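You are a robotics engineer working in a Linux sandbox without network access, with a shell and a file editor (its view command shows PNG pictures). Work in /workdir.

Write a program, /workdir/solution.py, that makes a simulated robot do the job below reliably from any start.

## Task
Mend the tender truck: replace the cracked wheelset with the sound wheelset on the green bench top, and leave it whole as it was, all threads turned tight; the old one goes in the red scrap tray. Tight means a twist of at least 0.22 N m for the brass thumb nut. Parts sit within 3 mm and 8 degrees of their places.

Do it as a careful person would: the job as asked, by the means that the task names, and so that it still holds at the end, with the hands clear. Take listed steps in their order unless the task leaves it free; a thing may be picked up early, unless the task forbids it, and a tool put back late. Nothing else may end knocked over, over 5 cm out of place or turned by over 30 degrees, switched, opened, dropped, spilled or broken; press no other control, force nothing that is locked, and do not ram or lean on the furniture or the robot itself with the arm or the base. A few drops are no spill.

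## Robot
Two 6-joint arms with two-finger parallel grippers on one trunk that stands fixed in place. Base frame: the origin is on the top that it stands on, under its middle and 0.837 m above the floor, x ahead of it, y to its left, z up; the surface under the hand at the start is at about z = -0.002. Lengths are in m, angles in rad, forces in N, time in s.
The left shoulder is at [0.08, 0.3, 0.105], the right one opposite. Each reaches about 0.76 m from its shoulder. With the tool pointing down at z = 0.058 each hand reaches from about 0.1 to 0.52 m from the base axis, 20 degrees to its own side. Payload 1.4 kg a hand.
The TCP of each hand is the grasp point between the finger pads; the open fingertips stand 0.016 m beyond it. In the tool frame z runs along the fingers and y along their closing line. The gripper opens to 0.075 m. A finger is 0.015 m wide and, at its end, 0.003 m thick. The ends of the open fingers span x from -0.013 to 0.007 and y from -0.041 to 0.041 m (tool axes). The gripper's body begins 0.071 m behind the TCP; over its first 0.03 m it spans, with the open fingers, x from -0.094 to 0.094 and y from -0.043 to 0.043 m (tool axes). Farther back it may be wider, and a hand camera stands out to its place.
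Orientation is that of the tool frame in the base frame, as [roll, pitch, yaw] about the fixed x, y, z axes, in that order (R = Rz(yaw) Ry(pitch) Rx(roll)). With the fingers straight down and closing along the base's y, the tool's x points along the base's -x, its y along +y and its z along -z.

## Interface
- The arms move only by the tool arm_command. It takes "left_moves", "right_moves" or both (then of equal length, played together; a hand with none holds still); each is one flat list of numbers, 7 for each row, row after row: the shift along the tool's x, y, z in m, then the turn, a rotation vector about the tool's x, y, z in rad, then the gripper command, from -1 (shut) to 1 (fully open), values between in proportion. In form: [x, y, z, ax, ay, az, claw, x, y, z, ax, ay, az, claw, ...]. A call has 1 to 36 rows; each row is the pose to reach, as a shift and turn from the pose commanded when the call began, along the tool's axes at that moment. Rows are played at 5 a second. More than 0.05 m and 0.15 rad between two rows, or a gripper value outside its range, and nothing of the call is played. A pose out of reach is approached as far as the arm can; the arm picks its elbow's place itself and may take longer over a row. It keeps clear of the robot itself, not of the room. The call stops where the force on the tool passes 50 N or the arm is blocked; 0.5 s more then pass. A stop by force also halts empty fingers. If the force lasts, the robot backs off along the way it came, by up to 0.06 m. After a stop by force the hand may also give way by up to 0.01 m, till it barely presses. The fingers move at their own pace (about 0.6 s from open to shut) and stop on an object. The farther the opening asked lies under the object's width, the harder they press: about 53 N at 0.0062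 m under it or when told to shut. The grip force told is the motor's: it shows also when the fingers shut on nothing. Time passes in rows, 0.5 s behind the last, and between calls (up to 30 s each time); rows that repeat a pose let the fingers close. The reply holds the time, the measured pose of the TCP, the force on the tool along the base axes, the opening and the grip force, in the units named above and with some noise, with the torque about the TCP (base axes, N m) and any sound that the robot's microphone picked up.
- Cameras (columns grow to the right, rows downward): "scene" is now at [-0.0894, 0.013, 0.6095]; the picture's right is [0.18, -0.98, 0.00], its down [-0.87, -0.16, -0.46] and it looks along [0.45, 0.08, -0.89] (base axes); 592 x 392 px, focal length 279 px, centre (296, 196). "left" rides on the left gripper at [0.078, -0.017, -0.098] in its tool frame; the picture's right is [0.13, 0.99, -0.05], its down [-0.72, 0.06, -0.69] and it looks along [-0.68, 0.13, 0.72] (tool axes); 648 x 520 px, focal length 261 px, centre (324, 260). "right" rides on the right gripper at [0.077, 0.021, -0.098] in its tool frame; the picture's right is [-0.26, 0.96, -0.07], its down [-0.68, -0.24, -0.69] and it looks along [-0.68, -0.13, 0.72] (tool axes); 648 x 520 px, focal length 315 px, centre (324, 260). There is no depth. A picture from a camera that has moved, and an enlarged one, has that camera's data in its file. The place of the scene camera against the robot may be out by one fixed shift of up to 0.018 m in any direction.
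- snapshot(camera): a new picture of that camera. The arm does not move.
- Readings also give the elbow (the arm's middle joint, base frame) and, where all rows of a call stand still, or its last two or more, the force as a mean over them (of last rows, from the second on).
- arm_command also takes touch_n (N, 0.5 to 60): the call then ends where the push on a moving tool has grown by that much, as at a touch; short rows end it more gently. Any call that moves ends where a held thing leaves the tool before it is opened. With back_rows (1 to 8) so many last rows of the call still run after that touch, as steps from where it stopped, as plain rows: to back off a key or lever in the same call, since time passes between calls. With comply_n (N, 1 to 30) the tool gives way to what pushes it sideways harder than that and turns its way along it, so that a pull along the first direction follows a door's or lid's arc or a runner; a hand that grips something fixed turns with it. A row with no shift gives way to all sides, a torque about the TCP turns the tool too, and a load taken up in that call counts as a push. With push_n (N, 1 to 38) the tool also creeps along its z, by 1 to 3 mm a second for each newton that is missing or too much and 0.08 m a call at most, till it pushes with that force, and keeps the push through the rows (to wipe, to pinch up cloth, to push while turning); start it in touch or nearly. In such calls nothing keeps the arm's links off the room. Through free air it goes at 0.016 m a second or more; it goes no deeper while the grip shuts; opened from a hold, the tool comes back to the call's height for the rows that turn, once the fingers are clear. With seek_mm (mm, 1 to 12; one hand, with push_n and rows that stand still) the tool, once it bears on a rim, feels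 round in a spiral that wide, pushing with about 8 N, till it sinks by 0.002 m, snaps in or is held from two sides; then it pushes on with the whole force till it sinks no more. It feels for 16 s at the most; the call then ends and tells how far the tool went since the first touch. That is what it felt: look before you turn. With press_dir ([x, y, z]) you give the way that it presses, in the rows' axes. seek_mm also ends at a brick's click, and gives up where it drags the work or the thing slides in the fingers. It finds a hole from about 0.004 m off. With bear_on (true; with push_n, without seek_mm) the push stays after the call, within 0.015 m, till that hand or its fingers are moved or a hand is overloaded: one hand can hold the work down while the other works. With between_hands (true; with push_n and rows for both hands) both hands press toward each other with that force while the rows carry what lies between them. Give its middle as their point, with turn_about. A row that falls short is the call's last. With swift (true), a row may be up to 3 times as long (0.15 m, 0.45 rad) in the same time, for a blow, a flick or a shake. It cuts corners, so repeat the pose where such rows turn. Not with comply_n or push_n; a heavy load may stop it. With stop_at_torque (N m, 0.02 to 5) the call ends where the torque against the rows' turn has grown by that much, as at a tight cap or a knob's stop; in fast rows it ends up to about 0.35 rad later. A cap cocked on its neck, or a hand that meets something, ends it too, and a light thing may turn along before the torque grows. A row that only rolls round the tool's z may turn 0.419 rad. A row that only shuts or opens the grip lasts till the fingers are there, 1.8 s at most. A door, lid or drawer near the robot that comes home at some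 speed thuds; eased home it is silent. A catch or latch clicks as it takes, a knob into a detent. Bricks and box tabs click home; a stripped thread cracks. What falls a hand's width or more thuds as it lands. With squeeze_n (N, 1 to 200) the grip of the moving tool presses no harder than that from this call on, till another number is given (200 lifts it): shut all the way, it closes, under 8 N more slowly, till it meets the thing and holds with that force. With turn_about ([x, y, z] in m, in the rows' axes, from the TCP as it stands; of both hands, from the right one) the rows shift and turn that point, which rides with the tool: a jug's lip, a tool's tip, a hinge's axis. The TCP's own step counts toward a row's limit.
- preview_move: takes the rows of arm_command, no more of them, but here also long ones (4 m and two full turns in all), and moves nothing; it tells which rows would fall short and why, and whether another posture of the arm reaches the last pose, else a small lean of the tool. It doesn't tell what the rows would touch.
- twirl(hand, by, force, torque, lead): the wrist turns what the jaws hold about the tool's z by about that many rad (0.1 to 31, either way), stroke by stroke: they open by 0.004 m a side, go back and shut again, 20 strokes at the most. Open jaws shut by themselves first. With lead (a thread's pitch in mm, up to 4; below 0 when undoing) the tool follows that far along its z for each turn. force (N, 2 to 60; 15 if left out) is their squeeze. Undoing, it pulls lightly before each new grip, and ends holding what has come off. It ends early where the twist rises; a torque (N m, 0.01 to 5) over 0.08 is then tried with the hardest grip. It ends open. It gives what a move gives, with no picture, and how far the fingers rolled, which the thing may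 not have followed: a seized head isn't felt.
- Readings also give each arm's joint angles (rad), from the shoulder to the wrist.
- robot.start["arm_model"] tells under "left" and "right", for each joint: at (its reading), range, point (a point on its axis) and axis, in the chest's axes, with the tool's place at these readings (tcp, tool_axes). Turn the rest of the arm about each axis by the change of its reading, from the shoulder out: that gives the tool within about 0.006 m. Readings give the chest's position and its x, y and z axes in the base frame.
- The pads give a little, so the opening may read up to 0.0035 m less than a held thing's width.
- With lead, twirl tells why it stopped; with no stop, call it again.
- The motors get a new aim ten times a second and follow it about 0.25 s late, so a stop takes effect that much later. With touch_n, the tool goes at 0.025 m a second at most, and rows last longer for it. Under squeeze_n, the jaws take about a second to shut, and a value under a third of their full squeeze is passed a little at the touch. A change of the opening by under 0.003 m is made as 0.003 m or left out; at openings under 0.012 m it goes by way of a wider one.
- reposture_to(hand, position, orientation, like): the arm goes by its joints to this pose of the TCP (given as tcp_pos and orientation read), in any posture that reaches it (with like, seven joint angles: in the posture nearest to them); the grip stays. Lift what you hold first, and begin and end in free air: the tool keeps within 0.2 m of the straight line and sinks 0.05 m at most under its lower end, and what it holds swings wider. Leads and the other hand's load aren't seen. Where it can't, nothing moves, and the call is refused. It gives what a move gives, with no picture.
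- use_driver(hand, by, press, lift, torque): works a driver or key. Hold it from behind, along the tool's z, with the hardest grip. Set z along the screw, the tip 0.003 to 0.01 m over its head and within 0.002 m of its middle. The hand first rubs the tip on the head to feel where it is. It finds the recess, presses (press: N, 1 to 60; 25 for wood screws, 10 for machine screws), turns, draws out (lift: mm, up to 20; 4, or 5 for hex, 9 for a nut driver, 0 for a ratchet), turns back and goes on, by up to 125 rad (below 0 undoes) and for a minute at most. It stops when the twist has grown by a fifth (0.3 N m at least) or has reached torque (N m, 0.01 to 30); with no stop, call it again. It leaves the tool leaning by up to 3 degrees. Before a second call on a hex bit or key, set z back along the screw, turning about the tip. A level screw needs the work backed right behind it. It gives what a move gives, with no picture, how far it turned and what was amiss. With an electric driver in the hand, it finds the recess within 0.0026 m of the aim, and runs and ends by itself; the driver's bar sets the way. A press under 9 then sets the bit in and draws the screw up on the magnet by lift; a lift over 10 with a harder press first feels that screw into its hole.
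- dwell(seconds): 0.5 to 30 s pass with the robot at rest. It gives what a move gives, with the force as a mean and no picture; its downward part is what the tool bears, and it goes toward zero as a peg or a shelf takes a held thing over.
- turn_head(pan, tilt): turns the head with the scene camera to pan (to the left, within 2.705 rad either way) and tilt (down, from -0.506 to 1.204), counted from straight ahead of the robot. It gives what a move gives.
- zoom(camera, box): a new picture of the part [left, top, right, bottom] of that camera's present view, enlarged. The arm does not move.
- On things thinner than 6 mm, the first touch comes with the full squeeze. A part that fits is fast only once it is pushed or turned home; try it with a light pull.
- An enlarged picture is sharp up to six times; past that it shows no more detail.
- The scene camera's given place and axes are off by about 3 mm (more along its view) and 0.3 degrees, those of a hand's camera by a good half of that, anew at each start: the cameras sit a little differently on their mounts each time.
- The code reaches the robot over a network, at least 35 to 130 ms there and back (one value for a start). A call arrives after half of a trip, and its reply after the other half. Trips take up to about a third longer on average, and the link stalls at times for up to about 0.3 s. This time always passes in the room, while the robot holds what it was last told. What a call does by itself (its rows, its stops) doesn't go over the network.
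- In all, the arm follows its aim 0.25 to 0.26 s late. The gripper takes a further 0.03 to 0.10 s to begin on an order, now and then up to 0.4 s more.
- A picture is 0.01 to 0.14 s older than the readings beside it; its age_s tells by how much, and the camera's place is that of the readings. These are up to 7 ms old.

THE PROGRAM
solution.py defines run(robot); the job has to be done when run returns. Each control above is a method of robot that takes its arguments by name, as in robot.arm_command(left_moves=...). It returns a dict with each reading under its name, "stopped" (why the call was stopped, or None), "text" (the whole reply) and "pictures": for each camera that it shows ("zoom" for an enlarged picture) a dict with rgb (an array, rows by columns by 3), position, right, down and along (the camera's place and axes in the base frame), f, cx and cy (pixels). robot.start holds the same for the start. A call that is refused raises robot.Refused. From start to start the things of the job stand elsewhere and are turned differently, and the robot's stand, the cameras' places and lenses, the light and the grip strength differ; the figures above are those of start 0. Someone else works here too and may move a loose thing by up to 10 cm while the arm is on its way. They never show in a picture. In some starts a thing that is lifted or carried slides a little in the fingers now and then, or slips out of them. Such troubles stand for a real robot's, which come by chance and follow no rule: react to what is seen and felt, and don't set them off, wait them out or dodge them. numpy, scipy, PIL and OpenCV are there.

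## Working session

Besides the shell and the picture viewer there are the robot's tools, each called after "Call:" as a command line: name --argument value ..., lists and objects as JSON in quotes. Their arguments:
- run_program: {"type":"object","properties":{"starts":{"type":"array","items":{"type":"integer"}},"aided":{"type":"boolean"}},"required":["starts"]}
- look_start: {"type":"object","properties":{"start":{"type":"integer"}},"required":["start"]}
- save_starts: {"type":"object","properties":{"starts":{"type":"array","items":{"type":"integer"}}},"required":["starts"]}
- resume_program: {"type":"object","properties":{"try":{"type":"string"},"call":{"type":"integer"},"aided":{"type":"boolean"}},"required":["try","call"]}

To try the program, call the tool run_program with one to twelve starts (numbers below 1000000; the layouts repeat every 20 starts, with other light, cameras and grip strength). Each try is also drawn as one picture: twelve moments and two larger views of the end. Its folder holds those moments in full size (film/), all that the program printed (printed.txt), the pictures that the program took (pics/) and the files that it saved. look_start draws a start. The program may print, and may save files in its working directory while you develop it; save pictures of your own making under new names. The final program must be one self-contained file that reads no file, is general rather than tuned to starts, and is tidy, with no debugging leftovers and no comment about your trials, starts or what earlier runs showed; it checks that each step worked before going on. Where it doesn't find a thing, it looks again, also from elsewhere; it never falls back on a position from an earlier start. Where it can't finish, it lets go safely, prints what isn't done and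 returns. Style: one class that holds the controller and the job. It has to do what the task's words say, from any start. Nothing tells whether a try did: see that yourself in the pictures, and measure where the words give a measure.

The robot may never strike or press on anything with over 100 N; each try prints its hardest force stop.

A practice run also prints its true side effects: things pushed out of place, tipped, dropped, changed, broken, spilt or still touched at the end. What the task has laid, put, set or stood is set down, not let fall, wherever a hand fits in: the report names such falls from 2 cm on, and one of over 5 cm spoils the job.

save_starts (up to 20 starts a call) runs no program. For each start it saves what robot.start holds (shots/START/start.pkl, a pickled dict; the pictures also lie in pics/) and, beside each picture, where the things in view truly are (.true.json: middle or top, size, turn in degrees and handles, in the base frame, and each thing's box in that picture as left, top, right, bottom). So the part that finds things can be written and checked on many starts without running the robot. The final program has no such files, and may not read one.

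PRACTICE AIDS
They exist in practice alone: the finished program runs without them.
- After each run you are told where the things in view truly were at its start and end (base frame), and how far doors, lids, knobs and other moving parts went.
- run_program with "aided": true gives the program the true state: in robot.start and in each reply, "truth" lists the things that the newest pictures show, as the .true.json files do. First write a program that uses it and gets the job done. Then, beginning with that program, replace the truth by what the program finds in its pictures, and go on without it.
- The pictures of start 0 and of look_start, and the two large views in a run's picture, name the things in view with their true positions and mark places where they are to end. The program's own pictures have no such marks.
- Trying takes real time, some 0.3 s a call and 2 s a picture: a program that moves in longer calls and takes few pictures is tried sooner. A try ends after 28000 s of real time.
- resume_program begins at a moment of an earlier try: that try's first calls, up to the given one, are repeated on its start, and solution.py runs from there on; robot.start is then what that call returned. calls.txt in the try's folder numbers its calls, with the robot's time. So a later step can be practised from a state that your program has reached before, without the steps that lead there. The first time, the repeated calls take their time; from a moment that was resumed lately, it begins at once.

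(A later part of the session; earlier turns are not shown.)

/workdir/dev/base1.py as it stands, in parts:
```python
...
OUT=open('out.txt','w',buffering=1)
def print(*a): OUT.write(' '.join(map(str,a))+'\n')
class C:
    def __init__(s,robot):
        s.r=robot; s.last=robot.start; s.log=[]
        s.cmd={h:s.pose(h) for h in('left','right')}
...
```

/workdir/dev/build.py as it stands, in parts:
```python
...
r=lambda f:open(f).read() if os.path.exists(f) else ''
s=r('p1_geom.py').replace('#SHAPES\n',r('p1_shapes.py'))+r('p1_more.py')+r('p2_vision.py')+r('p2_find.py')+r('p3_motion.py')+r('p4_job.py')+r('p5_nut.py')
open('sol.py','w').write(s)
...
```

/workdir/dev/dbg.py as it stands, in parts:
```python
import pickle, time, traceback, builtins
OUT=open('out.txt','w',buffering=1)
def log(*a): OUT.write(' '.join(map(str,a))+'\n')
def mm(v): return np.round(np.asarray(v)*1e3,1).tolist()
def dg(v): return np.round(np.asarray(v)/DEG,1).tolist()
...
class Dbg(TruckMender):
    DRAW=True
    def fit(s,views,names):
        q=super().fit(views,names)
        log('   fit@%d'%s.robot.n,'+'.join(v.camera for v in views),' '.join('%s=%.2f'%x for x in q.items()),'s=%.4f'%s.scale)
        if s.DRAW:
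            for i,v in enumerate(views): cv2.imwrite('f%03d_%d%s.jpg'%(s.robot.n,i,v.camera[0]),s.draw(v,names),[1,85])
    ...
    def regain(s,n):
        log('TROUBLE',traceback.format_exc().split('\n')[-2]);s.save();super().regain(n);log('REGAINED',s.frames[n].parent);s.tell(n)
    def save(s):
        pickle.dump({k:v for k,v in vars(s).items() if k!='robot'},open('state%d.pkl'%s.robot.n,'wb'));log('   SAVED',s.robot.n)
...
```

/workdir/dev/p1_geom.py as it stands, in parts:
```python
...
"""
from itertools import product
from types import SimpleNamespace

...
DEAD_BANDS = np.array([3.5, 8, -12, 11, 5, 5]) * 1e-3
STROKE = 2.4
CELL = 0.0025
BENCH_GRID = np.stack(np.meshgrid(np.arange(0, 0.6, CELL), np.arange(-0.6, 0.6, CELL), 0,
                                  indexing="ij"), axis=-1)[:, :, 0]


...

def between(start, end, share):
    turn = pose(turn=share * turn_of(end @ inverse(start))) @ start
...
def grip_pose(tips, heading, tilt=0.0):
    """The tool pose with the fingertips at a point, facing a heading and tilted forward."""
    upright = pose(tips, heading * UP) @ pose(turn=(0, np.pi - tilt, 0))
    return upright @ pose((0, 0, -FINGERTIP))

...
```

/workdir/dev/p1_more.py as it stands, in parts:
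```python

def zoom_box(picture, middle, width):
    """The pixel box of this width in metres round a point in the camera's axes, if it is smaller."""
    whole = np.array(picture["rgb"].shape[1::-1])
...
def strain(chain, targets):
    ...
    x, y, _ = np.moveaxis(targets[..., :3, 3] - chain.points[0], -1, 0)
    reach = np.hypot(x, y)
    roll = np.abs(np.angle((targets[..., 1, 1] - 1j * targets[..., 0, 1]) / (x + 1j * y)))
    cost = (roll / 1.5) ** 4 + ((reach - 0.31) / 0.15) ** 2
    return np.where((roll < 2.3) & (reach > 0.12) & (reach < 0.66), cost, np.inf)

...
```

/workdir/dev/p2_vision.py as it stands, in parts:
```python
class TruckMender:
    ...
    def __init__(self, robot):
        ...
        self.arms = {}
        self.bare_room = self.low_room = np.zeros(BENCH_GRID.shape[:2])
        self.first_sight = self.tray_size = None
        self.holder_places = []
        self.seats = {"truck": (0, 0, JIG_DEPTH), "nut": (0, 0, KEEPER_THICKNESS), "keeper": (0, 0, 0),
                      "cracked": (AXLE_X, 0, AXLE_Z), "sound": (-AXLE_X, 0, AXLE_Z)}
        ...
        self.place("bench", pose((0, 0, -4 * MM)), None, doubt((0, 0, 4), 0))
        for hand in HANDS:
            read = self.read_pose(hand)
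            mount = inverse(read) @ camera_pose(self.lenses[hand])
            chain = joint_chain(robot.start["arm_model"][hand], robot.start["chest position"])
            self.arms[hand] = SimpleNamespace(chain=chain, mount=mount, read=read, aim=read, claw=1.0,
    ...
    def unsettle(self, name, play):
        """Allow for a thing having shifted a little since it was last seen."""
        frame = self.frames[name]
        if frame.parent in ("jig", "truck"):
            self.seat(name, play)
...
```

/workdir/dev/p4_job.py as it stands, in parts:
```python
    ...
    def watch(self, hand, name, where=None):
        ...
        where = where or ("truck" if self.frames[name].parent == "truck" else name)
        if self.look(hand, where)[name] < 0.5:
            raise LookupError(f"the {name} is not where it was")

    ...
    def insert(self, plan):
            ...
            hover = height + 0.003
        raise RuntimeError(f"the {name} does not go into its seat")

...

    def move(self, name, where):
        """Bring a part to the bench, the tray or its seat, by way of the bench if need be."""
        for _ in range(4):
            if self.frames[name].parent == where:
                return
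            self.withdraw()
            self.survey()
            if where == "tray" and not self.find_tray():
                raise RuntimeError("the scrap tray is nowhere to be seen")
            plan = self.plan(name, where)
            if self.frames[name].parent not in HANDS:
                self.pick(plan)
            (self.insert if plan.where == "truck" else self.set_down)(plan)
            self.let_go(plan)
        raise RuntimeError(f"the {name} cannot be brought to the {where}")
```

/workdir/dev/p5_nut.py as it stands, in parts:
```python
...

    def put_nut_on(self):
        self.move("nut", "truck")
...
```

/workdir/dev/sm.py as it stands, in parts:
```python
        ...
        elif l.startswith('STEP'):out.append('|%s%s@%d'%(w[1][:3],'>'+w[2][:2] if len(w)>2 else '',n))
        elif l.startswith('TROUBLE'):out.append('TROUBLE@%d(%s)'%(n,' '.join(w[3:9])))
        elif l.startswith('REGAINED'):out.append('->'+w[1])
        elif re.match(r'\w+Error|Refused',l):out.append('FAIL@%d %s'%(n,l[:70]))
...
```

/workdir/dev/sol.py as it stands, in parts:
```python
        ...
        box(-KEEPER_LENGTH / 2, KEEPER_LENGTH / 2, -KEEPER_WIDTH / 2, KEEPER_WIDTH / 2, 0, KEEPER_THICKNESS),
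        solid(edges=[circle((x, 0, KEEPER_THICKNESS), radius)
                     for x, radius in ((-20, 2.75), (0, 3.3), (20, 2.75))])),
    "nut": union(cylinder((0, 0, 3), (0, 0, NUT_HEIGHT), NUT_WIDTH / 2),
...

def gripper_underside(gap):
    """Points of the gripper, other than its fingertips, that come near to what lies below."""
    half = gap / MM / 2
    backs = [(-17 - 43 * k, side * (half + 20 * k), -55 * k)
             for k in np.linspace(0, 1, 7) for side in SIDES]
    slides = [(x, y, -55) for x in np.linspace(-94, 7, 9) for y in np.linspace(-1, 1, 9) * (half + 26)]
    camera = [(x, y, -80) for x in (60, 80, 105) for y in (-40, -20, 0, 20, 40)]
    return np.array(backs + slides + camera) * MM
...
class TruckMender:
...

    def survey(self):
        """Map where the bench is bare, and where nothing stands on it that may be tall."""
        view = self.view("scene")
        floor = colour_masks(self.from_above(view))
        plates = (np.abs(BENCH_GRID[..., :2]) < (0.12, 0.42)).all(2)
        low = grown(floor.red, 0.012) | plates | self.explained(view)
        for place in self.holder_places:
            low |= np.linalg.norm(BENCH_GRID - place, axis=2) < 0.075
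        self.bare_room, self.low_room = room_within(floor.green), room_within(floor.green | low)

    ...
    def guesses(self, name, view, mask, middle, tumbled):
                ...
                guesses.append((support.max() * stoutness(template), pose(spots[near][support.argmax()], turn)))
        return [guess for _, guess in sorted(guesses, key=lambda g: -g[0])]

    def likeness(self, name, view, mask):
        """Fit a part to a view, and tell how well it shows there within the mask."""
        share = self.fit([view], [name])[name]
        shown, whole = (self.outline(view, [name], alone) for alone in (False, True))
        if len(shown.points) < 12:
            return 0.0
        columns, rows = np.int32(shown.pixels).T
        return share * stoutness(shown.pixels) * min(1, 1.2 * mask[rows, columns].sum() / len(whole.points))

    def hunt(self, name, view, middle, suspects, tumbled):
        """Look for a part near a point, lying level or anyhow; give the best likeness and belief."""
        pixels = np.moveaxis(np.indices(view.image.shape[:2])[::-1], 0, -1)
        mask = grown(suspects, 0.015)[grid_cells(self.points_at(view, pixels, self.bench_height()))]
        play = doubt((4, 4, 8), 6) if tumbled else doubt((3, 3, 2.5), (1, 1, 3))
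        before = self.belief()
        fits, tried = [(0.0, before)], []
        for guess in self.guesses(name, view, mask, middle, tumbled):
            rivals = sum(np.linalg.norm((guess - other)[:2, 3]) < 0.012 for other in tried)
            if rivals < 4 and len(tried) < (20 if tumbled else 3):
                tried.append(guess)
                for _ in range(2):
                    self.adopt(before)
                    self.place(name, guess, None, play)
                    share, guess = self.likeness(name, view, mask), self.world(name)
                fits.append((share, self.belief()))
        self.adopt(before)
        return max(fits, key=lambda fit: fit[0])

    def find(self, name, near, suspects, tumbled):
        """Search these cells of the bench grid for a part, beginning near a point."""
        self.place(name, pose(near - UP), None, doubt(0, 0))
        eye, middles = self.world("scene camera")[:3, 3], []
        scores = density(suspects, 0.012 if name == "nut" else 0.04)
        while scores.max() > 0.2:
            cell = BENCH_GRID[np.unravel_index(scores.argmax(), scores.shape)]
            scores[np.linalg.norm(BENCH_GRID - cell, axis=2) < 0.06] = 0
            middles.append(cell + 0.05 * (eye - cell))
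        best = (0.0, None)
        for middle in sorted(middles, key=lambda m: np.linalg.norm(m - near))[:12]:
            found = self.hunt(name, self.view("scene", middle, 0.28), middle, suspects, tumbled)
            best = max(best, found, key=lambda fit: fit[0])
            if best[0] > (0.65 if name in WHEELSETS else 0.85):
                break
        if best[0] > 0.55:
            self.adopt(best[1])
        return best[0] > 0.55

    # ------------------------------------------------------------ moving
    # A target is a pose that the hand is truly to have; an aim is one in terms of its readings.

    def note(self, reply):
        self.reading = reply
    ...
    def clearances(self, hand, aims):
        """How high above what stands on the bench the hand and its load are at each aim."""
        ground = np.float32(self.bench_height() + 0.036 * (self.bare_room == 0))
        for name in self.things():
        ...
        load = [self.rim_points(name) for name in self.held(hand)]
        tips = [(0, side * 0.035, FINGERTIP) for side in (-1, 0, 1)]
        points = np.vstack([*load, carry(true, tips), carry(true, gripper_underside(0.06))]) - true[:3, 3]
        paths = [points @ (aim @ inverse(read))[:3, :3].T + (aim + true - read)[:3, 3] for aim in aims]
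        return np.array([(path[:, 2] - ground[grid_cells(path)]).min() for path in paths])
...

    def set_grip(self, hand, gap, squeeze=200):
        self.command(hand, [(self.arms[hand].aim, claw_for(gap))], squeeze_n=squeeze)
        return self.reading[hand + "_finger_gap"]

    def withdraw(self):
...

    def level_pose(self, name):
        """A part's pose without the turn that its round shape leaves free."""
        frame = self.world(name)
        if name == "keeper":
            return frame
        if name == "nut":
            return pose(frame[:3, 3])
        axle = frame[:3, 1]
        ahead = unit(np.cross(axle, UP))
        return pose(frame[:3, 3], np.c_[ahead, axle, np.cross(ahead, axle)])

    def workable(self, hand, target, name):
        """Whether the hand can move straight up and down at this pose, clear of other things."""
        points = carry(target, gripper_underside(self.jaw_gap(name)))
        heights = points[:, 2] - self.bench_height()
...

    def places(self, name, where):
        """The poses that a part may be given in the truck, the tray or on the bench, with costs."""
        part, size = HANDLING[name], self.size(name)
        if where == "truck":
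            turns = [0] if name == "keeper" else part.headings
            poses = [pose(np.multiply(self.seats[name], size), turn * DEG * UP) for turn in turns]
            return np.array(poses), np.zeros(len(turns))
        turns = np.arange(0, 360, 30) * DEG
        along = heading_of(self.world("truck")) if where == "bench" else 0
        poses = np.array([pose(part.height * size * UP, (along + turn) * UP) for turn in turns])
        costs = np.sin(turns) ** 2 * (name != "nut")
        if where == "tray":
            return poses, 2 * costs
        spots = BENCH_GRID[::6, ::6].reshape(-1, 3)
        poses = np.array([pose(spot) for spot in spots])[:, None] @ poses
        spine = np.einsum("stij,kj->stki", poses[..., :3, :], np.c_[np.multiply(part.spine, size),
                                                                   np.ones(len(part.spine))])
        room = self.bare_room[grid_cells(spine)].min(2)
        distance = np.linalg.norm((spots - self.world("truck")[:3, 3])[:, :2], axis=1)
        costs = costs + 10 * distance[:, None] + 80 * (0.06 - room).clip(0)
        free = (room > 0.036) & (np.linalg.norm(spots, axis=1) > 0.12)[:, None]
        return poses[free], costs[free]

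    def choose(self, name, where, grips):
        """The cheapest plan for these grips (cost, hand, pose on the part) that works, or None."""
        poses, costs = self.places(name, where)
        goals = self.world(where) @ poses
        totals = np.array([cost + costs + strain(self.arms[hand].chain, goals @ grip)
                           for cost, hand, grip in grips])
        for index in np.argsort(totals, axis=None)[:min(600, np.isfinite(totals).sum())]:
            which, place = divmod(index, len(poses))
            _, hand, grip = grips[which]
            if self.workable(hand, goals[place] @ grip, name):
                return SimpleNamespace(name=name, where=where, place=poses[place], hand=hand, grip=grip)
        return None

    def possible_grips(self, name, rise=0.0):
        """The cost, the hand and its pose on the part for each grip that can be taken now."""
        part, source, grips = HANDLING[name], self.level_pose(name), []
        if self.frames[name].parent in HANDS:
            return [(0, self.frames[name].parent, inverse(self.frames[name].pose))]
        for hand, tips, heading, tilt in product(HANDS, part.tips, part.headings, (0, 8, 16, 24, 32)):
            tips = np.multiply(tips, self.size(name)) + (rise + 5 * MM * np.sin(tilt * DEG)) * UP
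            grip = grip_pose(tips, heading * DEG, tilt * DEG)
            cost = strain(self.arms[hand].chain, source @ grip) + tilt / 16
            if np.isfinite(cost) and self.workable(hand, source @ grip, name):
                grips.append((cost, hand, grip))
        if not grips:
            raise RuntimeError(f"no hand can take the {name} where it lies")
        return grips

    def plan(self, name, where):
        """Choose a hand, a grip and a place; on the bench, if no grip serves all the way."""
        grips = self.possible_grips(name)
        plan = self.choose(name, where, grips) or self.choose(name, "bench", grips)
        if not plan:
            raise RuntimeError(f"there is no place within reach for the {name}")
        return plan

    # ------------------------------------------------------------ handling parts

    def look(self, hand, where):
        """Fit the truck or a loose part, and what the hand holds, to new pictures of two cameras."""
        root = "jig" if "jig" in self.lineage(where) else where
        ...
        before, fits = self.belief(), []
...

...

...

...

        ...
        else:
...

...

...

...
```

View /workdir/dev/a.png

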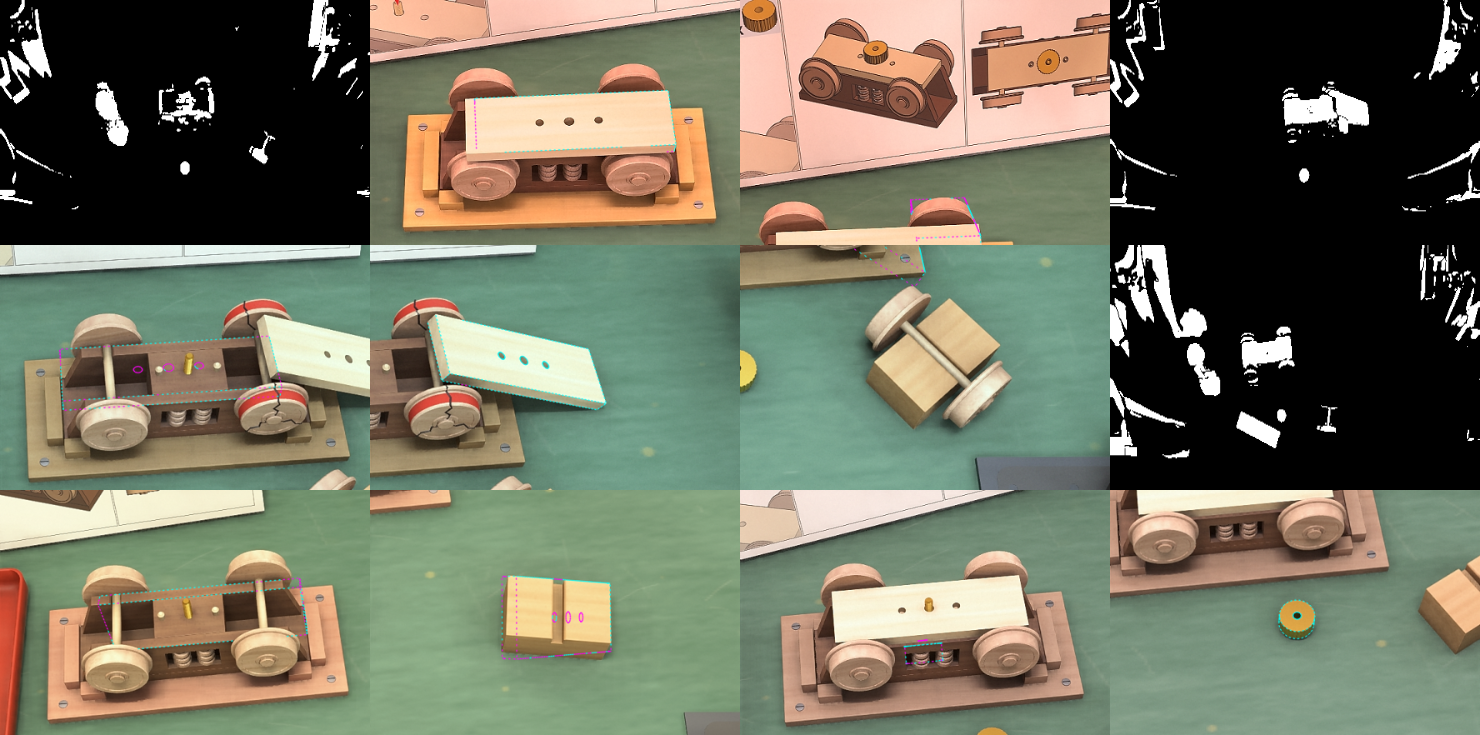

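```bash
cd /workdir/dev; python3 - <<'E'
from ed import *
sub('p1_shapes.py','''circle((x, 0, KEEPER_THICKNESS), radius)
''','''circle((x, 0, z), radius) for z in (0, KEEPER_THICKNESS)
''')
method('p1_shapes.py','gripper_underside','''
def gripper_underside(gap):
    """Points of the fingers' slides and of the camera that come near to what lies below."""
    slides = [(x, y, -55) for x in np.linspace(-94, 7, 9) for y in np.linspace(-1, 1, 9) * (gap / MM / 2 + 26)]
    camera = [(x, y, -80) for x in (60, 80, 105) for y in (-40, -20, 0, 20, 40)]
    return np.array(slides + camera) * MM
''','')
method('p1_shapes.py','fingertips','''
def finger_points(gap):
    """Points of the fingers' tips, with the room that they sweep in closing, and of their backs."""
    tips = [(x, y, z) for x, z in ((6, 16), (0, 16), (-6, 16), (-12, 8)) for y in (-4, 3)]
    backs = [(x, 7 + 17 * k, -55 * k) for k in np.linspace(0, 1, 7) for x in (9, -21 - 43 * k)]
    return np.array([(x, side * (gap / MM / 2 + y), z) for x, y, z in tips + backs for side in SIDES]) * MM
''','')
sub('p1_geom.py','''def between(''','''def backed(tool, distance):
    return tool @ pose(-distance * UP)


def between(''')
sub('p1_geom.py','''    upright = pose(tips, heading * UP) @ pose(turn=(0, np.pi - tilt, 0))
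    return upright @ pose((0, 0, -FINGERTIP))''','''    return backed(pose(tips, heading * UP) @ pose(turn=(0, np.pi - tilt, 0)), FINGERTIP)''')
sub('p1_more.py','''    reach = np.hypot(x, y)
''','''    reach, off_other_arm = np.hypot(x, y), np.hypot(x, y + 2 * chain.points[0, 1])
''')
sub('p1_more.py','(reach < 0.66), cost','(reach < 0.66) & (off_other_arm > 0.19), cost')
sub('p1_more.py','''
def zoom_box''','''def zoom_box''')
method('p2_find.py','survey','''
    def survey(self):
        """Map where the bench is bare, and where something large stands on it that may be tall."""
        view = self.view("scene")
        floor = colour_masks(self.from_above(view))
        plates = (np.abs(BENCH_GRID[..., :2]) < (0.12, 0.42)).all(2)
        low = density(floor.green | floor.red | plates | self.explained(view), 0.005) > 0.5
        self.bare_room, self.tall = room_within(floor.green), grown(~grown(low, 0.045), 0.045)
''')
sub('p2_vision.py','''        self.bare_room = self.low_room = np.zeros(BENCH_GRID.shape[:2])
        self.first_sight = self.tray_size = None
        self.holder_places = []
''','''        self.bare_room = np.zeros(BENCH_GRID.shape[:2])
        self.tall = self.first_sight = self.tray_size = None
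        self.setbacks = 0
''')
method('p2_find.py','likeness','''
    def likeness(self, name, view, mask):
        """Fit a part to a view, and tell how well it shows there within the mask."""
        share = self.fit([view], [name])[name]
        shown, whole = (self.outline(view, [name], alone) for alone in (False, True))
        if len(shown.points) < 12:
            return 0.0
        if name in WHEELSETS and (np.linalg.norm(self.relative(name, "sound")[:3, 3]) < 0.02
                                  or (self.redness(view, name) > 1.7) != (name == "cracked")):
            return 0.0
        columns, rows = np.int32(shown.pixels).T
        return share * stoutness(shown.pixels) * min(1, 1.2 * mask[rows, columns].sum() / len(whole.points))
''')
method('p2_find.py','hunt','''
    def hunt(self, name, view, middle, suspects, tumbled):
        """Look for a part near a point, lying level or anyhow; give the best likeness and its pose."""
        pixels = np.moveaxis(np.indices(view.image.shape[:2])[::-1], 0, -1)
        mask = suspects[grid_cells(self.points_at(view, pixels, self.bench_height()))]
        play = doubt((4, 4, 8), 6) if tumbled else doubt((3, 3, 2.5), (1, 1, 3))
        before = self.belief()

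        def assess(guess):
            for _ in range(2):
                self.place(name, guess, None, play)
                share, guess = self.likeness(name, view, mask), self.world(name)
                self.adopt(before)
            return share, guess

        tried = []
        for guess in self.guesses(name, view, mask, middle, tumbled):
            rivals = sum(np.linalg.norm((guess - other)[:2, 3]) < 0.012 for other in tried)
            if rivals < 4 and len(tried) < (16 if tumbled else 3):
                tried.append(guess)
        best = max([(0.0, None), *map(assess, tried)], key=itemgetter(0))
        for _ in range(16 if tumbled and best[0] > 0.45 else 0):
            ray = unit((best[1] - self.world(view.eye))[:3, 3])
            guess = pose(self.random.normal(0, 0.02) * ray) @ best[1] @ pose(turn=self.random.normal(0, 0.12, 3))
            best = max(best, assess(guess), key=itemgetter(0))
        self.adopt(before)
        return best
''')
method('p2_find.py','find','''
    def find(self, name, near, suspects, tumbled):
        """Search these cells of the bench grid for a part, from the head and then from the hands."""
        self.place(name, pose(near - UP), None, doubt(0, 0))
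        eye, middles = self.world("scene camera")[:3, 3], []
        scores = density(suspects, 0.012 if name == "nut" else 0.04)
        while scores.max() > 0.2:
            cell = BENCH_GRID[np.unravel_index(scores.argmax(), scores.shape)]
            scores[np.linalg.norm(BENCH_GRID - cell, axis=2) < 0.06] = 0
            middles.append(cell + 0.05 * (eye - cell))
        middles.sort(key=lambda middle: np.linalg.norm(middle - near))
        best = (0.55, None)
        for camera, middle in [*product(["scene"], middles[:12]), *product(HANDS, [near])]:
            if camera in HANDS and not self.peer(camera, middle):
                continue
            view, region = self.view(camera, middle, 0.28), grown(suspects, 0.1 if camera in HANDS else 0.015)
            best = max(best, self.hunt(name, view, middle, region, tumbled), key=itemgetter(0))
            if best[0] > (0.65 if name in WHEELSETS else 0.82):
                break
        if best[1] is not None:
            self.place(name, best[1], None, FOUND_PLAY)
        return best[1] is not None
''')
sub('p1_geom.py','from types','from operator import itemgetter\nfrom types')
sub('p2_find.py','sorted(guesses, key=lambda g: -g[0])','sorted(guesses, key=itemgetter(0), reverse=True)')
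sub('p3_motion.py','''        tips = [(0, side * 0.035, FINGERTIP) for side in (-1, 0, 1)]
        points = np.vstack([*load, carry(true, tips), carry(true, gripper_underside(0.06))]) - true[:3, 3]
''','''        gripper = carry(true, [FINGERTIP * UP, *finger_points(0.06), *gripper_underside(0.06)])
        points = np.vstack([*load, gripper]) - true[:3, 3]
''')
open('p3_motion.py','a').write('''
    def peer(self, hand, point):
        """Hold a hand's camera over a point, if the arm gets there."""
        x, y, _ = point - self.arms[hand].chain.points[0]
        vantage = grip_pose((*point[:2], self.bench_height() + 0.115), np.arctan2(y, x))
        if np.isinf(strain(self.arms[hand].chain, vantage)):
            return False
        self.withdraw()
        self.arms[hand].claw = 1.0
        self.travel(hand, vantage)
        return True
''')

method('p4_job.py','jaw_gap','''
    def width(self, name, grip):
        """How wide a part is between the fingers in this grip."""
        return HANDLING[name].widths[np.abs(grip[:3, 1]).argmax()] * self.size(name)
''')
method('p4_job.py','level_pose','''
    def level_pose(self, name):
        """A part's pose without the turn that its round shape leaves free."""
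        frame = self.world(name)
        if name == "keeper":
            return frame
        axis = frame[:3, 2 if name == "nut" else 1]
        level = unit(np.cross(axis, UP))
        if name != "nut":
            return pose(frame[:3, 3], np.c_[level, axis, np.cross(level, axis)])
        if abs(axis[2]) < 0.95:
            return pose(frame[:3, 3], np.c_[np.cross(level, axis), level, axis])
        return pose(frame[:3, 3], (np.pi * (axis[2] < 0), 0, 0))
''')
method('p4_job.py','workable','''
    def workable(self, hand, name, frame, grip):
        """Whether a hand can move up and down with this grip on a part, clear of other things."""
        target, gap = frame @ grip, self.width(name, grip) + JAW_ROOM
        body, fingers = carry(target, gripper_underside(gap)), carry(target, finger_points(gap))
        cells = grid_cells(body)
        ground = np.select([self.tall[cells], self.bare_room[cells] == 0], [0.11, LOW_THINGS], 0.004)
        if (body[:, 2] - ground).min() < self.bench_height() or fingers[:, 2].min() < self.bench_height() - 0.004:
            return False
        aim = self.aim_for(hand, target)
        for rise in (HANDLING[name].lift * self.size(name) + 0.003, -0.004):
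            if joint_angles(self.arms[hand].chain, raised(aim, rise), 0.06) is None:
                return False
        return not (self.covered(body, name, 6).any() or self.covered(fingers, name, 0.3).any())
''')
method('p4_job.py','places','''
    def places(self, name, where):
        """The frames on which a part may be put in the truck, the tray or on the bench, with costs."""
        part, size = HANDLING[name], self.size(name)
        if where == "truck":
            poses = [pose(np.multiply(self.seats[name], size), turn * DEG * UP) for turn in part.turns]
            return np.array(poses), np.zeros(len(poses))
        turns = np.arange(0, 360, 30) * DEG
        along = heading_of(self.world("truck")) if where == "bench" else 0
        poses = np.array([pose(turn=(along + turn) * UP) for turn in turns])
        costs = np.sin(turns) ** 2 * (name != "nut")
        if where == "tray":
            return poses, 2 * costs
        spots = BENCH_GRID[::6, ::6].reshape(-1, 3)
        poses = np.array([pose(spot) for spot in spots])[:, None] @ poses
        spine = np.einsum("stij,kj->stki", poses[..., :3, :], np.insert(np.multiply(part.spine, size), 3, 1, 1))
        room = self.bare_room[grid_cells(spine)].min(2)
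        distance = np.linalg.norm((spots - self.world("truck")[:3, 3])[:, :2], axis=1)
        costs = costs + 10 * distance[:, None] + 80 * (0.06 - room).clip(0)
        free = (room > 0.036) & (np.linalg.norm(spots, axis=1) > 0.12)[:, None]
        return poses[free], costs[free]

    def lie(self, name, where, grip):
        """How a part is put on its place: upright, or as nearly so as this grip allows."""
        if where == "truck":
            return pose()
        lean = max(np.arccos(-grip[2, 2].clip(-1, 1)) - max(TILTS) * DEG, 0)
        return self.resting(name, pose(turn=lean * unit(np.cross(UP, grip[:3, 2])))[:3, :3])
''')
method('p4_job.py','choose','''
    def choose(self, name, where, grips):
        """The cheapest plan for these grips (cost, hand, pose on the part) that works, or None."""
        frames, costs = self.places(name, where)
        options = []
        for cost, hand, grip in grips:
            places = frames @ self.lie(name, where, grip)
            totals = cost + costs + strain(self.arms[hand].chain, self.world(where) @ places @ grip)
            options += [(totals[k], hand, grip, places[k]) for k in np.argsort(totals)[:1000] if totals[k] < np.inf]
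        for _, hand, grip, place in sorted(options, key=itemgetter(0))[:4000]:
            if self.workable(hand, name, self.world(where) @ place, grip):
                return SimpleNamespace(name=name, where=where, place=place, hand=hand, grip=grip)
        return None
''')
method('p4_job.py','possible_grips','''
    def possible_grips(self, name, rise=0.0):
        """The cost, the hand and its pose on the part for each grip that can be taken now."""
        source, grips = self.level_pose(name), []
        if self.frames[name].parent in HANDS:
            return [(0, self.frames[name].parent, inverse(self.frames[name].pose))]
        for hand, hold, tilt in product(HANDS, HANDLING[name].holds, np.multiply(TILTS, DEG)):
            hold = pose(hold[:3, 3] * self.size(name), hold[:3, :3])
            grip = hold @ grip_pose((rise + 5 * MM * abs(np.sin(tilt))) * UP, 0, tilt)
            cost = (strain(self.arms[hand].chain, source @ grip) + 4 * np.arccos(-grip[2, 2].clip(-1, 1))
                    + 60 * abs(hold[0, 3]) + self.random.random() * max(self.setbacks - 1, 0))
            if (source @ hold)[2, 2] > 0.5 and cost < np.inf and self.workable(hand, name, source, grip):
                grips.append((cost, hand, grip))
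        if not grips:
            raise RuntimeError(f"no hand can take the {name} where it lies")
        return sorted(grips, key=itemgetter(0))
''')
method('p4_job.py','plan','''
    def plan(self, name, where):
        """Choose a hand, a grip and a place; on the bench, if no grip serves all the way."""
        grips = self.possible_grips(name)
        upright = [(cost, hand, grip) for cost, hand, grip in grips if grip[2, 2] < -0.75]
        plan = self.choose(name, where, upright) or self.choose(name, "bench", grips)
        if not plan:
            raise RuntimeError(f"there is no place within reach for the {name}")
        return plan
''')
method('p4_job.py','look','''
    def look(self, hand, where):
        """Fit the truck or a loose part, and what the hand holds, to new pictures of two cameras."""
        root = "jig" if "jig" in self.lineage(where) else where
        names = [name for name in self.frames if name in SHAPES and {root, hand} & set(self.lineage(name))]
        views = [self.view("scene", self.spot(where)[:3, 3] - 0.01 * UP, 0.27), self.view(hand)]
        for name in names:
            self.unsettle(name, 1)
        before = self.belief()
        shares = self.fit(views, names)
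        doubtful = [[name] for name in names if name in HANDLING and shares[name] < 0.62]
        for group, order in product([names, *doubtful], (views, views[::-1])):
            if all(shares[name] > 0.62 for name in group if name in HANDLING):
                continue
            best = self.belief()
            if group is names:
                self.adopt(before)
                self.loosen(hand, doubt(3, 0.9))
            for name in group:
                self.unsettle(name, 1 if group is names else 4)
            anew = {**shares, **self.fit(order, group)}
            if sum(anew.values()) > sum(shares.values()):
                shares = anew
            else:
                self.adopt(best)
        if max(shares.values()) < 0.5:
            self.adopt(before)
        return shares
''')
method('p4_job.py','grips','''
    def grips(self, hand, name, grip):
        return -0.006 < self.reading[hand + "_finger_gap"] - self.width(name, grip) < 0.003
''')
sub('p4_job.py','''        held = self.frames[name].parent == hand
        if held and not self.grips(hand, name):''','''        frame = self.frames[name]
        if frame.parent == hand and not self.grips(hand, name, inverse(frame.pose)):''')
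sub('p4_job.py','''("truck" if self.frames[name].parent == "truck" else name)
        if self.look''','''("truck" if frame.parent == "truck" else name)
        if self.look''')
method('p4_job.py','approach','''
    def approach(self, hand, name, grip):
        """Bring the open fingers round a part, looking on the way."""
        planned = self.level_pose(name) @ grip
        self.arms[hand].claw = claw_for(self.width(name, grip) + JAW_ROOM)
        for go, distance in ((self.travel, 0.04), (self.glide, 0.02)):
            go(hand, backed(self.level_pose(name) @ grip, distance))
            self.watch(hand, name)
            target = self.level_pose(name) @ grip
            if np.linalg.norm((target - planned)[:3, 3]) > 0.012 or angle_between(target, planned) > 12 * DEG:
                raise LookupError(f"the {name} lies otherwise than it seemed")
        self.centre(hand, name, grip)
''')
sub('p4_job.py','if not self.grips(hand, name):\n            raise LookupError(f"the fingers','if not self.grips(hand, name, plan.grip):\n            raise LookupError(f"the fingers')
sub('p4_job.py','self.set_grip(hand, self.jaw_gap(name))','self.release(hand)')
sub('p3_motion.py','''    def set_grip(self, hand, gap, squeeze=200):
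        self.command(hand, [(self.arms[hand].aim, claw_for(gap))], squeeze_n=squeeze)
        return self.reading[hand + "_finger_gap"]
''','''    def pinch(self, hand, squeeze=200):
        self.command(hand, [(self.arms[hand].aim, -1)], squeeze_n=squeeze)

    def release(self, hand):
        for name in self.held(hand):
            self.place(name, self.world(name), None, FOUND_PLAY)
        gap = self.reading[hand + "_finger_gap"] + JAW_ROOM + 0.0015
        self.command(hand, [(self.arms[hand].aim, claw_for(gap))], squeeze_n=200)
''')
sub('p4_job.py','self.set_grip(hand, 0)','self.pinch(hand)')
sub('p4_job.py','''        self.watch(plan.hand, plan.name)
        if plan.where == "tray" and''','''        self.look(plan.hand, plan.name)
        if plan.where == "tray" and''')
method('p4_job.py','let_go','''
    def let_go(self, plan):
        self.release(plan.hand)
        if plan.where == "truck":
            self.seat(plan.name)
        else:
            self.place(plan.name, plan.place, plan.where, HANDLING[plan.name].play)
        self.play(plan.hand, [self.reachable(plan.hand, backed(self.arms[plan.hand].aim, 0.025))[0]], 0.006)
        self.watch(plan.hand, plan.name)
''')
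method('p4_job.py','regain','''
    def put_aside(self):
        """Set down on the bench what a hand still holds, and open the fingers."""
        for hand, arm in self.arms.items():
            if self.held(hand) and self.reading[hand + "_finger_gap"] > 0.003:
                self.move(self.held(hand)[0], "bench")
            elif arm.claw == -1:
                self.release(hand)

    def shows(self, name):
        """Whether the head's camera sees a part where it is taken to be."""
        before = self.belief()
        self.unsettle(name, 2 if self.frames[name].parent == "truck" else 0.5)
        if self.fit([self.view("scene", self.world(name)[:3, 3], 0.27)], [name])[name] > 0.65:
            return True
        self.adopt(before)
        return False

    def regain(self, name):
        """Find a part again, with the hands empty and out of the way."""
        self.put_aside()
        self.withdraw()
        if self.shows(name):
            return
        last = self.world(name)
        if name in self.seats:
            self.seat(name)
            if self.shows(name):
                return
        if not self.find(name, last[:3, 3], self.newcomers(), tumbled=True):
            raise RuntimeError(f"the {name} is nowhere to be seen")
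        if name == "keeper":
            middle = self.spot(name, (0, 0, KEEPER_THICKNESS / 2))
            alike = [middle @ pose(turn=turn) for turn in np.pi * np.eye(4, 3)]
            middle = min(alike, key=lambda frame: angle_between(frame, last) + 4 * (frame[2, 2] < 0))
            self.place(name, backed(middle, self.size(name) * KEEPER_THICKNESS / 2), None, FOUND_PLAY)
''')
sub('p1_geom.py','STROKE = 2.4\n','STROKE = 2.4\nJAW_ROOM = 0.014\nLOW_THINGS = 0.036\nTILTS = (0, 8, 16, 24, 36, -8, -16, -24, -36)\n')
sub('p3_motion.py','0.036 * (self','LOW_THINGS * (self')
sub('p5_nut.py','np.multiply(HANDLING["nut"].tips[0], self.size("nut"))','HANDLING["nut"].holds[0][:3, 3] * self.size("nut")')
sub('p5_nut.py','claw_for(self.jaw_gap("nut"))','claw_for(NUT_WIDTH * self.size("nut") + JAW_ROOM)')
sub('p5_nut.py','''            if self.find_truck() and self.find_tray() and self.find("spare", self.world("cracked")[:3, 3]):''','''            if (self.find_truck() and self.find_tray()
                    and self.find("spare", self.world("cracked")[:3, 3], self.strange_wood(), tumbled=False)):''')
sub('p5_nut.py','''        self.holder = self.world("spare")[:3, 3]
        for hand in HANDS:
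            self.travel(hand, raised(self.level_pose("nut") @ self.nut_grip(hand, 0), 0.045))
            self.watch(hand, "keeper")
            self.withdraw()
''','''        for hand in HANDS:
            if self.peer(hand, self.world("nut")[:3, 3]):
                self.look(hand, "truck")
''')
sub('p5_nut.py','min(self.possible_grips(name, 0.006), key=lambda g: g[0])','self.possible_grips(name, 0.006)[0]')
sub('p5_nut.py','self.set_grip(hand, 0, 10)','self.pinch(hand, 10)')
method('p5_nut.py','persist','''
    def persist(self, name, step):
        """Do a step with a part; where something is not as expected, find the part and start over."""
        for self.setbacks in range(12):
            try:
                if self.setbacks:
                    self.regain(name)
                return step()
            except LookupError as trouble:
                print(f"Looking again: {trouble}.")
        raise RuntimeError(f"there is no getting on with the {name}")
''')
sub('dbg.py',"log('TROUBLE',traceback.format_exc().split('\\n')[-2]);s.save();","s.save();")
sub('dbg.py',"def mm(v)","def print(*a):\n    builtins.print(*a)\n    if str(a[0]).startswith(('Looking','Stopped')):log('TROUBLE',*a)\ndef mm(v)")
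sub('dbg.py',"""        q=super().fit(views,names)
""","""        q=super().fit(views,names)
        if s.quiet:return q
""")
sub('dbg.py',"    DRAW=True\n","""    DRAW=True;quiet=False
    def hunt(s,n,v,*a):
        s.quiet=True;q,p=super().hunt(n,v,*a);s.quiet=False
        if p is not None:
            b=s.belief();s.place(n,p,None,doubt(0,0));log('   hunt@%d'%s.robot.n,v.camera,n,'%.2f'%q,mm(p[:3,3]),dg(np.arccos(p[2,2])))
            if s.DRAW:cv2.imwrite('f%03d_h.jpg'%s.robot.n,s.draw(v,[n]),[1,85])
            s.adopt(b)
        return q,p
""")
sub('sm.py',"' '.join(w[3:9])","' '.join(w[4:8])")
E
python3 build.py dbg.py xa.py; grep -n "jaw_gap\|set_grip\|low_room\|\.holder\|\.height\|\.tips\|\.headings" sol.py; cat t8.py
sed -i 's/q,b=m.hunt(name,v,mid,S,True);m.adopt(b)/q,b=m.hunt(name,v,mid,grown(S,.015),True);m.place(name,b if q else pose(),None,FOUND_PLAY)/' t12.py; OMP_NUM_THREADS=1 python3 t12.py
```

```text
# planner offline on all layouts
import sys;sys.path.insert(0,'/workdir/dev')
from kin import truth
exec(open('/workdir/dev/replay.py').read())
def setup(s):
    F=Fake();F.start=pickle.load(open(f'/workdir/shots/{s}/start.pkl','rb'));m=Dbg(F);T=truth(s);F.p=F.start['pictures']['scene']
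    tr=T['walnut tender truck'];m.scale=T['maple keeper plate']['size'][0]/.14 if 0 else max(T['maple keeper plate']['size'])/.14
    k=np.array(T['maple keeper plate']['centre']);bz=k[2]-60*MM*m.scale
    m.place('bench',pose((0,0,bz)),None,doubt(0,0));m.place('scene camera',camera_pose(F.p),None,doubt(0,0))
    d=np.array(T['cracked wheelset']['centre'])-k
    m.place('jig',pose((*k[:2],0),np.arctan2(d[1],d[0])*UP),'bench',doubt(0,0))
    for n in m.seats:m.seat(n)
    m.seats['spare']=m.seats['cracked']
    t=T['red scrap tray'];m.place('tray',pose((*t['centre'][:2],.004),(t['yaw']+(90 if t['size'][0]>t['size'][1] else 0))*DEG*UP),'bench',doubt(0,0))
    t=T['spare'];m.place('spare',pose((*t['centre'][:2],t['centre'][2]-bz),t['yaw']*DEG*UP),'bench',doubt(0,0))
    m.holder=m.world('spare')[:3,3]
    return m,T
if __name__=='__main__':
  for s in map(int,sys.argv[1:]):
    m,T=setup(s);print('---',s,mm(m.world('truck')[:3,3]),dg(heading_of(m.world('truck'))),'spare',mm(m.world('spare')[:2,3]),T['spare']['yaw']);m.survey()
    try:
      for n,w in(('nut','bench'),('keeper','bench'),('cracked','tray'),('spare','truck'),('keeper','truck'),('nut','truck')):
        for i in range(3):
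            p=m.plan(n,w)
            if p.where=='truck':m.seat(n)
            else:
                m.place(n,p.place,p.where,doubt(0,0))
                if n=='nut':m.bare_room=np.minimum(m.bare_room,np.linalg.norm(BENCH_GRID-m.world(n)[:3,3],axis=2)-.016)
            if p.where==w:break
    except RuntimeError as e:print('FAIL',e)
017_start9 287 0.98 17s [290.1, -7.1, 80.0] 1.8 [([0.289, -0.007, 0.08], 2)]
017_start9 291 0.16 7s [394.4, -34.3, 23.8] 14.7 [([0.289, -0.007, 0.08], 2)]
017_start16 179 0.63 18s [275.4, -29.8, 59.1] 20.0 [([0.303, -0.167, 0.036], 28)]
017_start16 181 0.97 18s [306.6, -168.7, 30.9] 28.3 [([0.303, -0.167, 0.036], 28)]
017_start16 182 0.18 6s [210.1, -98.4, 100.6] 112.1 [([0.303, -0.167, 0.036], 28)]
017_start8 317 0.66 16s [304.5, 94.5, 43.0] 86.5 [([0.144, 0.116, 0.003], 0)]
017_start8 319 0.36 10s [160.6, -78.6, 79.1] 65.2 [([0.144, 0.116, 0.003], 0)]
017_start18 313 0.73 9s [274.5, 3.5, 112.1] 125.3 [([0.251, -0.045, 0.006], 0)]
017_start18 315 0.93 10s [255.9, -45.5, -4.2] 2.2 [([0.251, -0.045, 0.006], 0)]
```

```bash
cd /workdir/dev; python3 - <<'E'
from ed import *
sub('p1_geom.py','np.arange(0, 0.6, CELL)','np.arange(0, 0.699, CELL)')
sub('p2_find.py','''        if best[1] is not None:
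            self.place(name, best[1], None, FOUND_PLAY)
        return best[1] is not None
''','''        if best[1] is None:
            return False
        sunk = self.bench_height() + (self.resting(name, best[1][:3, :3]) - best[1])[2, 3]
        ray = eye - best[1][:3, 3]
        self.place(name, pose(max(sunk, 0) * ray / ray[2]) @ best[1], None, FOUND_PLAY)
        return True
''')
sub('p4_job.py','''        if self.look(hand, where)[name] < 0.5:
''','''        shares = self.look(hand, where)
        if shares[name] < 0.5 or shares[where] < 0.4:
''')
method('p4_job.py','shows','''
    def shows(self, name):
        """Whether the head's camera sees a part where it is taken to be."""
        before = self.belief()
        self.unsettle(name, 2 if self.frames[name].parent == "truck" else 0.5)
        share = self.fit([self.view("scene", self.world(name)[:3, 3], 0.27)], [name])[name]
        self.adopt(before)
        return share > (0.6 if name in WHEELSETS else 0.7)
''')
sub('p4_job.py','''        if self.shows(name):
            return
        last = self.world(name)
        if name in self.seats:
            self.seat(name)
            if self.shows(name):
                return
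''','''        before, last = self.belief(), self.world(name)
        if name in self.seats:
            self.seat(name)
            if self.shows(name):
                return
            self.adopt(before)
        if self.setbacks % 3 and self.shows(name):
            return
''')
sub('p4_job.py','''        else:
            self.place(plan.name, plan.place, plan.where, HANDLING[plan.name].play)
''','''        elif plan.where == "bench":
            self.place(plan.name, plan.place, "bench", HANDLING[plan.name].play)
        else:
            self.seats.pop(plan.name, None)
''')
sub('p4_job.py','raise RuntimeError(f"the {name} does not go into its seat")','raise LookupError(f"the {name} does not go into its seat")')
method('p4_job.py','move','''
    def move(self, name, where):
        """Bring a part to the bench, the tray or its seat, by way of the bench if need be."""
        reached = self.frames[name].parent
        for _ in range(4):
            if reached == where:
                return
            if reached not in HANDS:
                self.withdraw()
                self.survey()
            plan = self.plan(name, where)
            if reached not in HANDS:
                self.pick(plan)
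            (self.insert if plan.where == "truck" else self.set_down)(plan)
            self.let_go(plan)
            reached = plan.where
        raise RuntimeError(f"the {name} cannot be brought to the {where}")
''')
sub('p5_nut.py','''    def put_nut_on(''','''    def scrap(self):
        """Lay the cracked wheelset in the tray, unless it has been laid there and still is."""
        self.withdraw()
        if not self.find_tray():
            raise RuntimeError("the scrap tray is nowhere to be seen")
        if not self.shows("cracked"):
            raise LookupError("the cracked wheelset is not where it was")
        points = carry(inverse(self.world("tray")), self.rim_points("cracked"))
        if "cracked" in self.seats or (np.abs(points[:, :2]) > self.tray_size / 2 + 0.004).any():
            self.move("cracked", "tray")

    def put_nut_on(''')
sub('p5_nut.py','''    def persist(''','''    def inspect(self):
        """With the hands clear, see that every part is in its place."""
        self.scrap()
        self.withdraw()
        for name in ("nut", "keeper", "spare", "sound"):
            self.seat(name)
            if not self.shows(name):
                raise RuntimeError(f"the {name} does not show in its seat")

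    def persist(''')
method('p5_nut.py','mend','''
    def give_up(self):
        """Set down what is held, on a free place or else right there, and take the hands away."""
        troubles = (LookupError, RuntimeError, self.robot.Refused)
        with suppress(*troubles):
            self.put_aside()
        for hand in filter(self.held, HANDS):
            with suppress(*troubles):
                self.touch_down(hand)
            self.release(hand)
        with suppress(*troubles):
            self.withdraw()

    def mend(self):
        steps = [("find the truck, the tray and the sound wheelset", None, self.prepare),
                 ("take the thumb nut off", "nut", self.take_nut_off),
                 ("take the keeper plate off", "keeper", lambda: self.move("keeper", "bench")),
                 ("scrap the cracked wheelset", "cracked", self.scrap),
                 ("fit the sound wheelset", "spare", lambda: self.move("spare", "truck")),
                 ("put the keeper plate back", "keeper", lambda: self.move("keeper", "truck")),
                 ("put the nut on and tighten it", "nut", self.put_nut_on),
                 ("centre the wheelsets", "spare", self.centre_wheelsets),
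                 ("check the work", "cracked", self.inspect)]
        try:
            while steps:
                self.persist(*steps[0][1:])
                steps.pop(0)
            print("The truck is mended, and the cracked wheelset lies in the scrap tray.")
        except (RuntimeError, self.robot.Refused) as trouble:
            self.give_up()
            print(f"Stopped: {trouble}. Not done: {'; '.join(step[0] for step in steps)}.")
''')
sub('p5_nut.py','if self.setbacks:','if self.setbacks and name:')
sub('p1_geom.py','from itertools','from contextlib import suppress\nfrom itertools')
sub('sm.py',"elif l.startswith('REGAINED')","elif l.startswith('DROP'):out.append('DROP')\n        elif l.startswith('REGAINED')")
sub('dbg.py',"    builtins.print(*a)\n","    if not str(a[0]).startswith('Looking'):builtins.print(*a)\n    if type(sys.exc_info()[1]) in(KeyError,IndexError):log(traceback.format_exc());raise SystemError\n")
sub('dbg.py',"import pickle,","import sys, pickle,")
sub('t8.py',"    m.holder=m.world('spare')[:3,3]\n","")
E
cat > xb.py <<'E'
def trial(m):
    rng=np.random.default_rng(int(abs(m.robot.start['left_tcp_pos'][2]*1e4+m.lenses['scene']['f']*100)))
    P={'keeper':.65,'nut':rng.choice([0,.5]),'cracked':rng.choice([0,0,.5]),'spare':rng.choice([0,0,.5])};st={'on':False}
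    def travel(s,h,t):
        st['on']=bool(s.held(h)) and s.setbacks<4 and rng.random()<P[s.held(h)[0]]
        TruckMender.travel(s,h,t)
    def command(s,h,rows,**k):
        if not st['on']:return TruckMender.command(s,h,rows,**k)
        st['on']=False;rows=rows[:rng.integers(1,len(rows)+1)];a=rows[-1][0];c=claw_for(s.reading[h+'_finger_gap']+.008);log('DROP',s.held(h),mm(a[:3,3]))
        TruckMender.command(s,h,rows+[(a,c)]*3+[(a,-1)]*4)
        raise LookupError('injected')
    Dbg.travel=travel;Dbg.command=command
    m.mend()
E
python3 build.py dbg.py xb.py; time OMP_NUM_THREADS=1 python3 t8.py 0 6 13 16 | cut -c1-110
```

```text
--- 0 [311.0, 19.0, 58.2] -93.9 spare [167.0, -179.0] -68.0
PLAN nut bench left tips [0.0, -0.0, 3.8] head -60.0 tilt 0.0 goal [195.0, 15.0, -1.3] -33.9 0.9s
PLAN keeper bench left tips [0.0, 0.0, 2.1] head 0.0 tilt 0.0 goal [120.0, 15.0, -1.3] -93.9 0.5s
PLAN cracked tray left tips [0.0, -38.0, 11.8] head 0.0 tilt 0.0 goal [318.0, 274.0, 29.3] 54.0 0.2s
PLAN spare truck right tips [0.0, 38.0, 11.8] head -180.0 tilt 0.0 goal [307.0, -38.7, 52.4] -93.9 0.3s
PLAN keeper truck left tips [0.0, 0.0, 2.1] head 0.0 tilt 0.0 goal [311.0, 19.0, 58.2] -93.9 0.5s
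PLAN nut truck left tips [-0.0, 0.0, 3.8] head -90.0 tilt 0.0 goal [311.0, 19.0, 67.8] 56.1 0.6s
--- 6 [341.0, -28.0, 50.5] -84.6 spare [230.0, -105.0] 71.0
PLAN nut bench right tips [0.0, 0.0, 3.5] head 30.0 tilt 0.0 goal [225.0, -0.0, -4.6] 65.4 0.9s
PLAN keeper bench right tips [0.0, 0.0, 2.0] head -180.0 tilt 0.0 goal [150.0, 15.0, -4.6] -84.6 0.6s
PLAN cracked tray left tips [0.0, -35.2, 11.6] head 0.0 tilt 8.0 goal [314.0, 196.0, 24.0] -86.0 0.2s
PLAN spare truck right tips [0.0, 35.2, 10.9] head 0.0 tilt 0.0 goal [346.0, -81.4, 45.2] 95.4 0.2s
PLAN keeper truck right tips [0.0, 0.0, 2.0] head -180.0 tilt 0.0 goal [341.0, -28.0, 50.5] -84.6 0.4s
PLAN nut truck right tips [0.0, 0.0, 3.5] head 90.0 tilt 0.0 goal [341.0, -28.0, 59.5] -54.6 0.6s
--- 13 [204.0, -90.0, 57.2] -93.9 spare [253.0, -319.0] -63.0
PLAN nut bench right tips [0.0, 0.0, 3.8] head 60.0 tilt 0.0 goal [75.0, -105.0, -2.3] 26.1 0.9s
PLAN keeper bench right tips [0.0, 0.0, 2.1] head -180.0 tilt 0.0 goal [90.0, 90.0, -2.3] -63.9 0.5s
PLAN cracked tray right tips [0.0, -38.0, 12.5] head -180.0 tilt 8.0 goal [223.0, 160.0, 28.3] -81.0 0.2s
PLAN spare truck right tips [0.0, 38.0, 11.8] head 0.0 tilt 0.0 goal [200.0, -147.7, 51.4] 86.1 0.2s
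PLAN keeper truck right tips [0.0, 0.0, 2.1] head -180.0 tilt 0.0 goal [204.0, -90.0, 57.2] -93.9 0.3s
PLAN nut truck right tips [0.0, 0.0, 3.8] head 90.0 tilt 0.0 goal [204.0, -90.0, 66.8] -33.9 0.5s
--- 16 [284.0, -46.0, 55.2] -86.0 spare [164.0, -164.0] -50.0
PLAN nut bench right tips [0.0, 0.0, 3.7] head 60.0 tilt 0.0 goal [150.0, -30.0, -3.4] 4.0 0.9s
PLAN keeper bench right tips [0.0, 0.0, 2.1] head -180.0 tilt 0.0 goal [345.0, -270.0, -3.4] -116.0 0.5s
PLAN cracked tray left tips [0.0, -37.5, 12.3] head 0.0 tilt 8.0 goal [235.0, 198.0, 26.8] -77.0 0.2s
PLAN spare truck right tips [0.0, 37.5, 11.6] head -180.0 tilt 0.0 goal [288.0, -102.9, 49.5] -86.0 0.3s
PLAN keeper truck right tips [0.0, 0.0, 2.1] head -180.0 tilt 0.0 goal [284.0, -46.0, 55.2] -86.0 0.4s
PLAN nut truck right tips [0.0, 0.0, 3.7] head 90.0 tilt 0.0 goal [284.0, -46.0, 64.8] -56.0 0.5s
real	0m12.086s
user	0m11.852s
sys	0m0.185s
```

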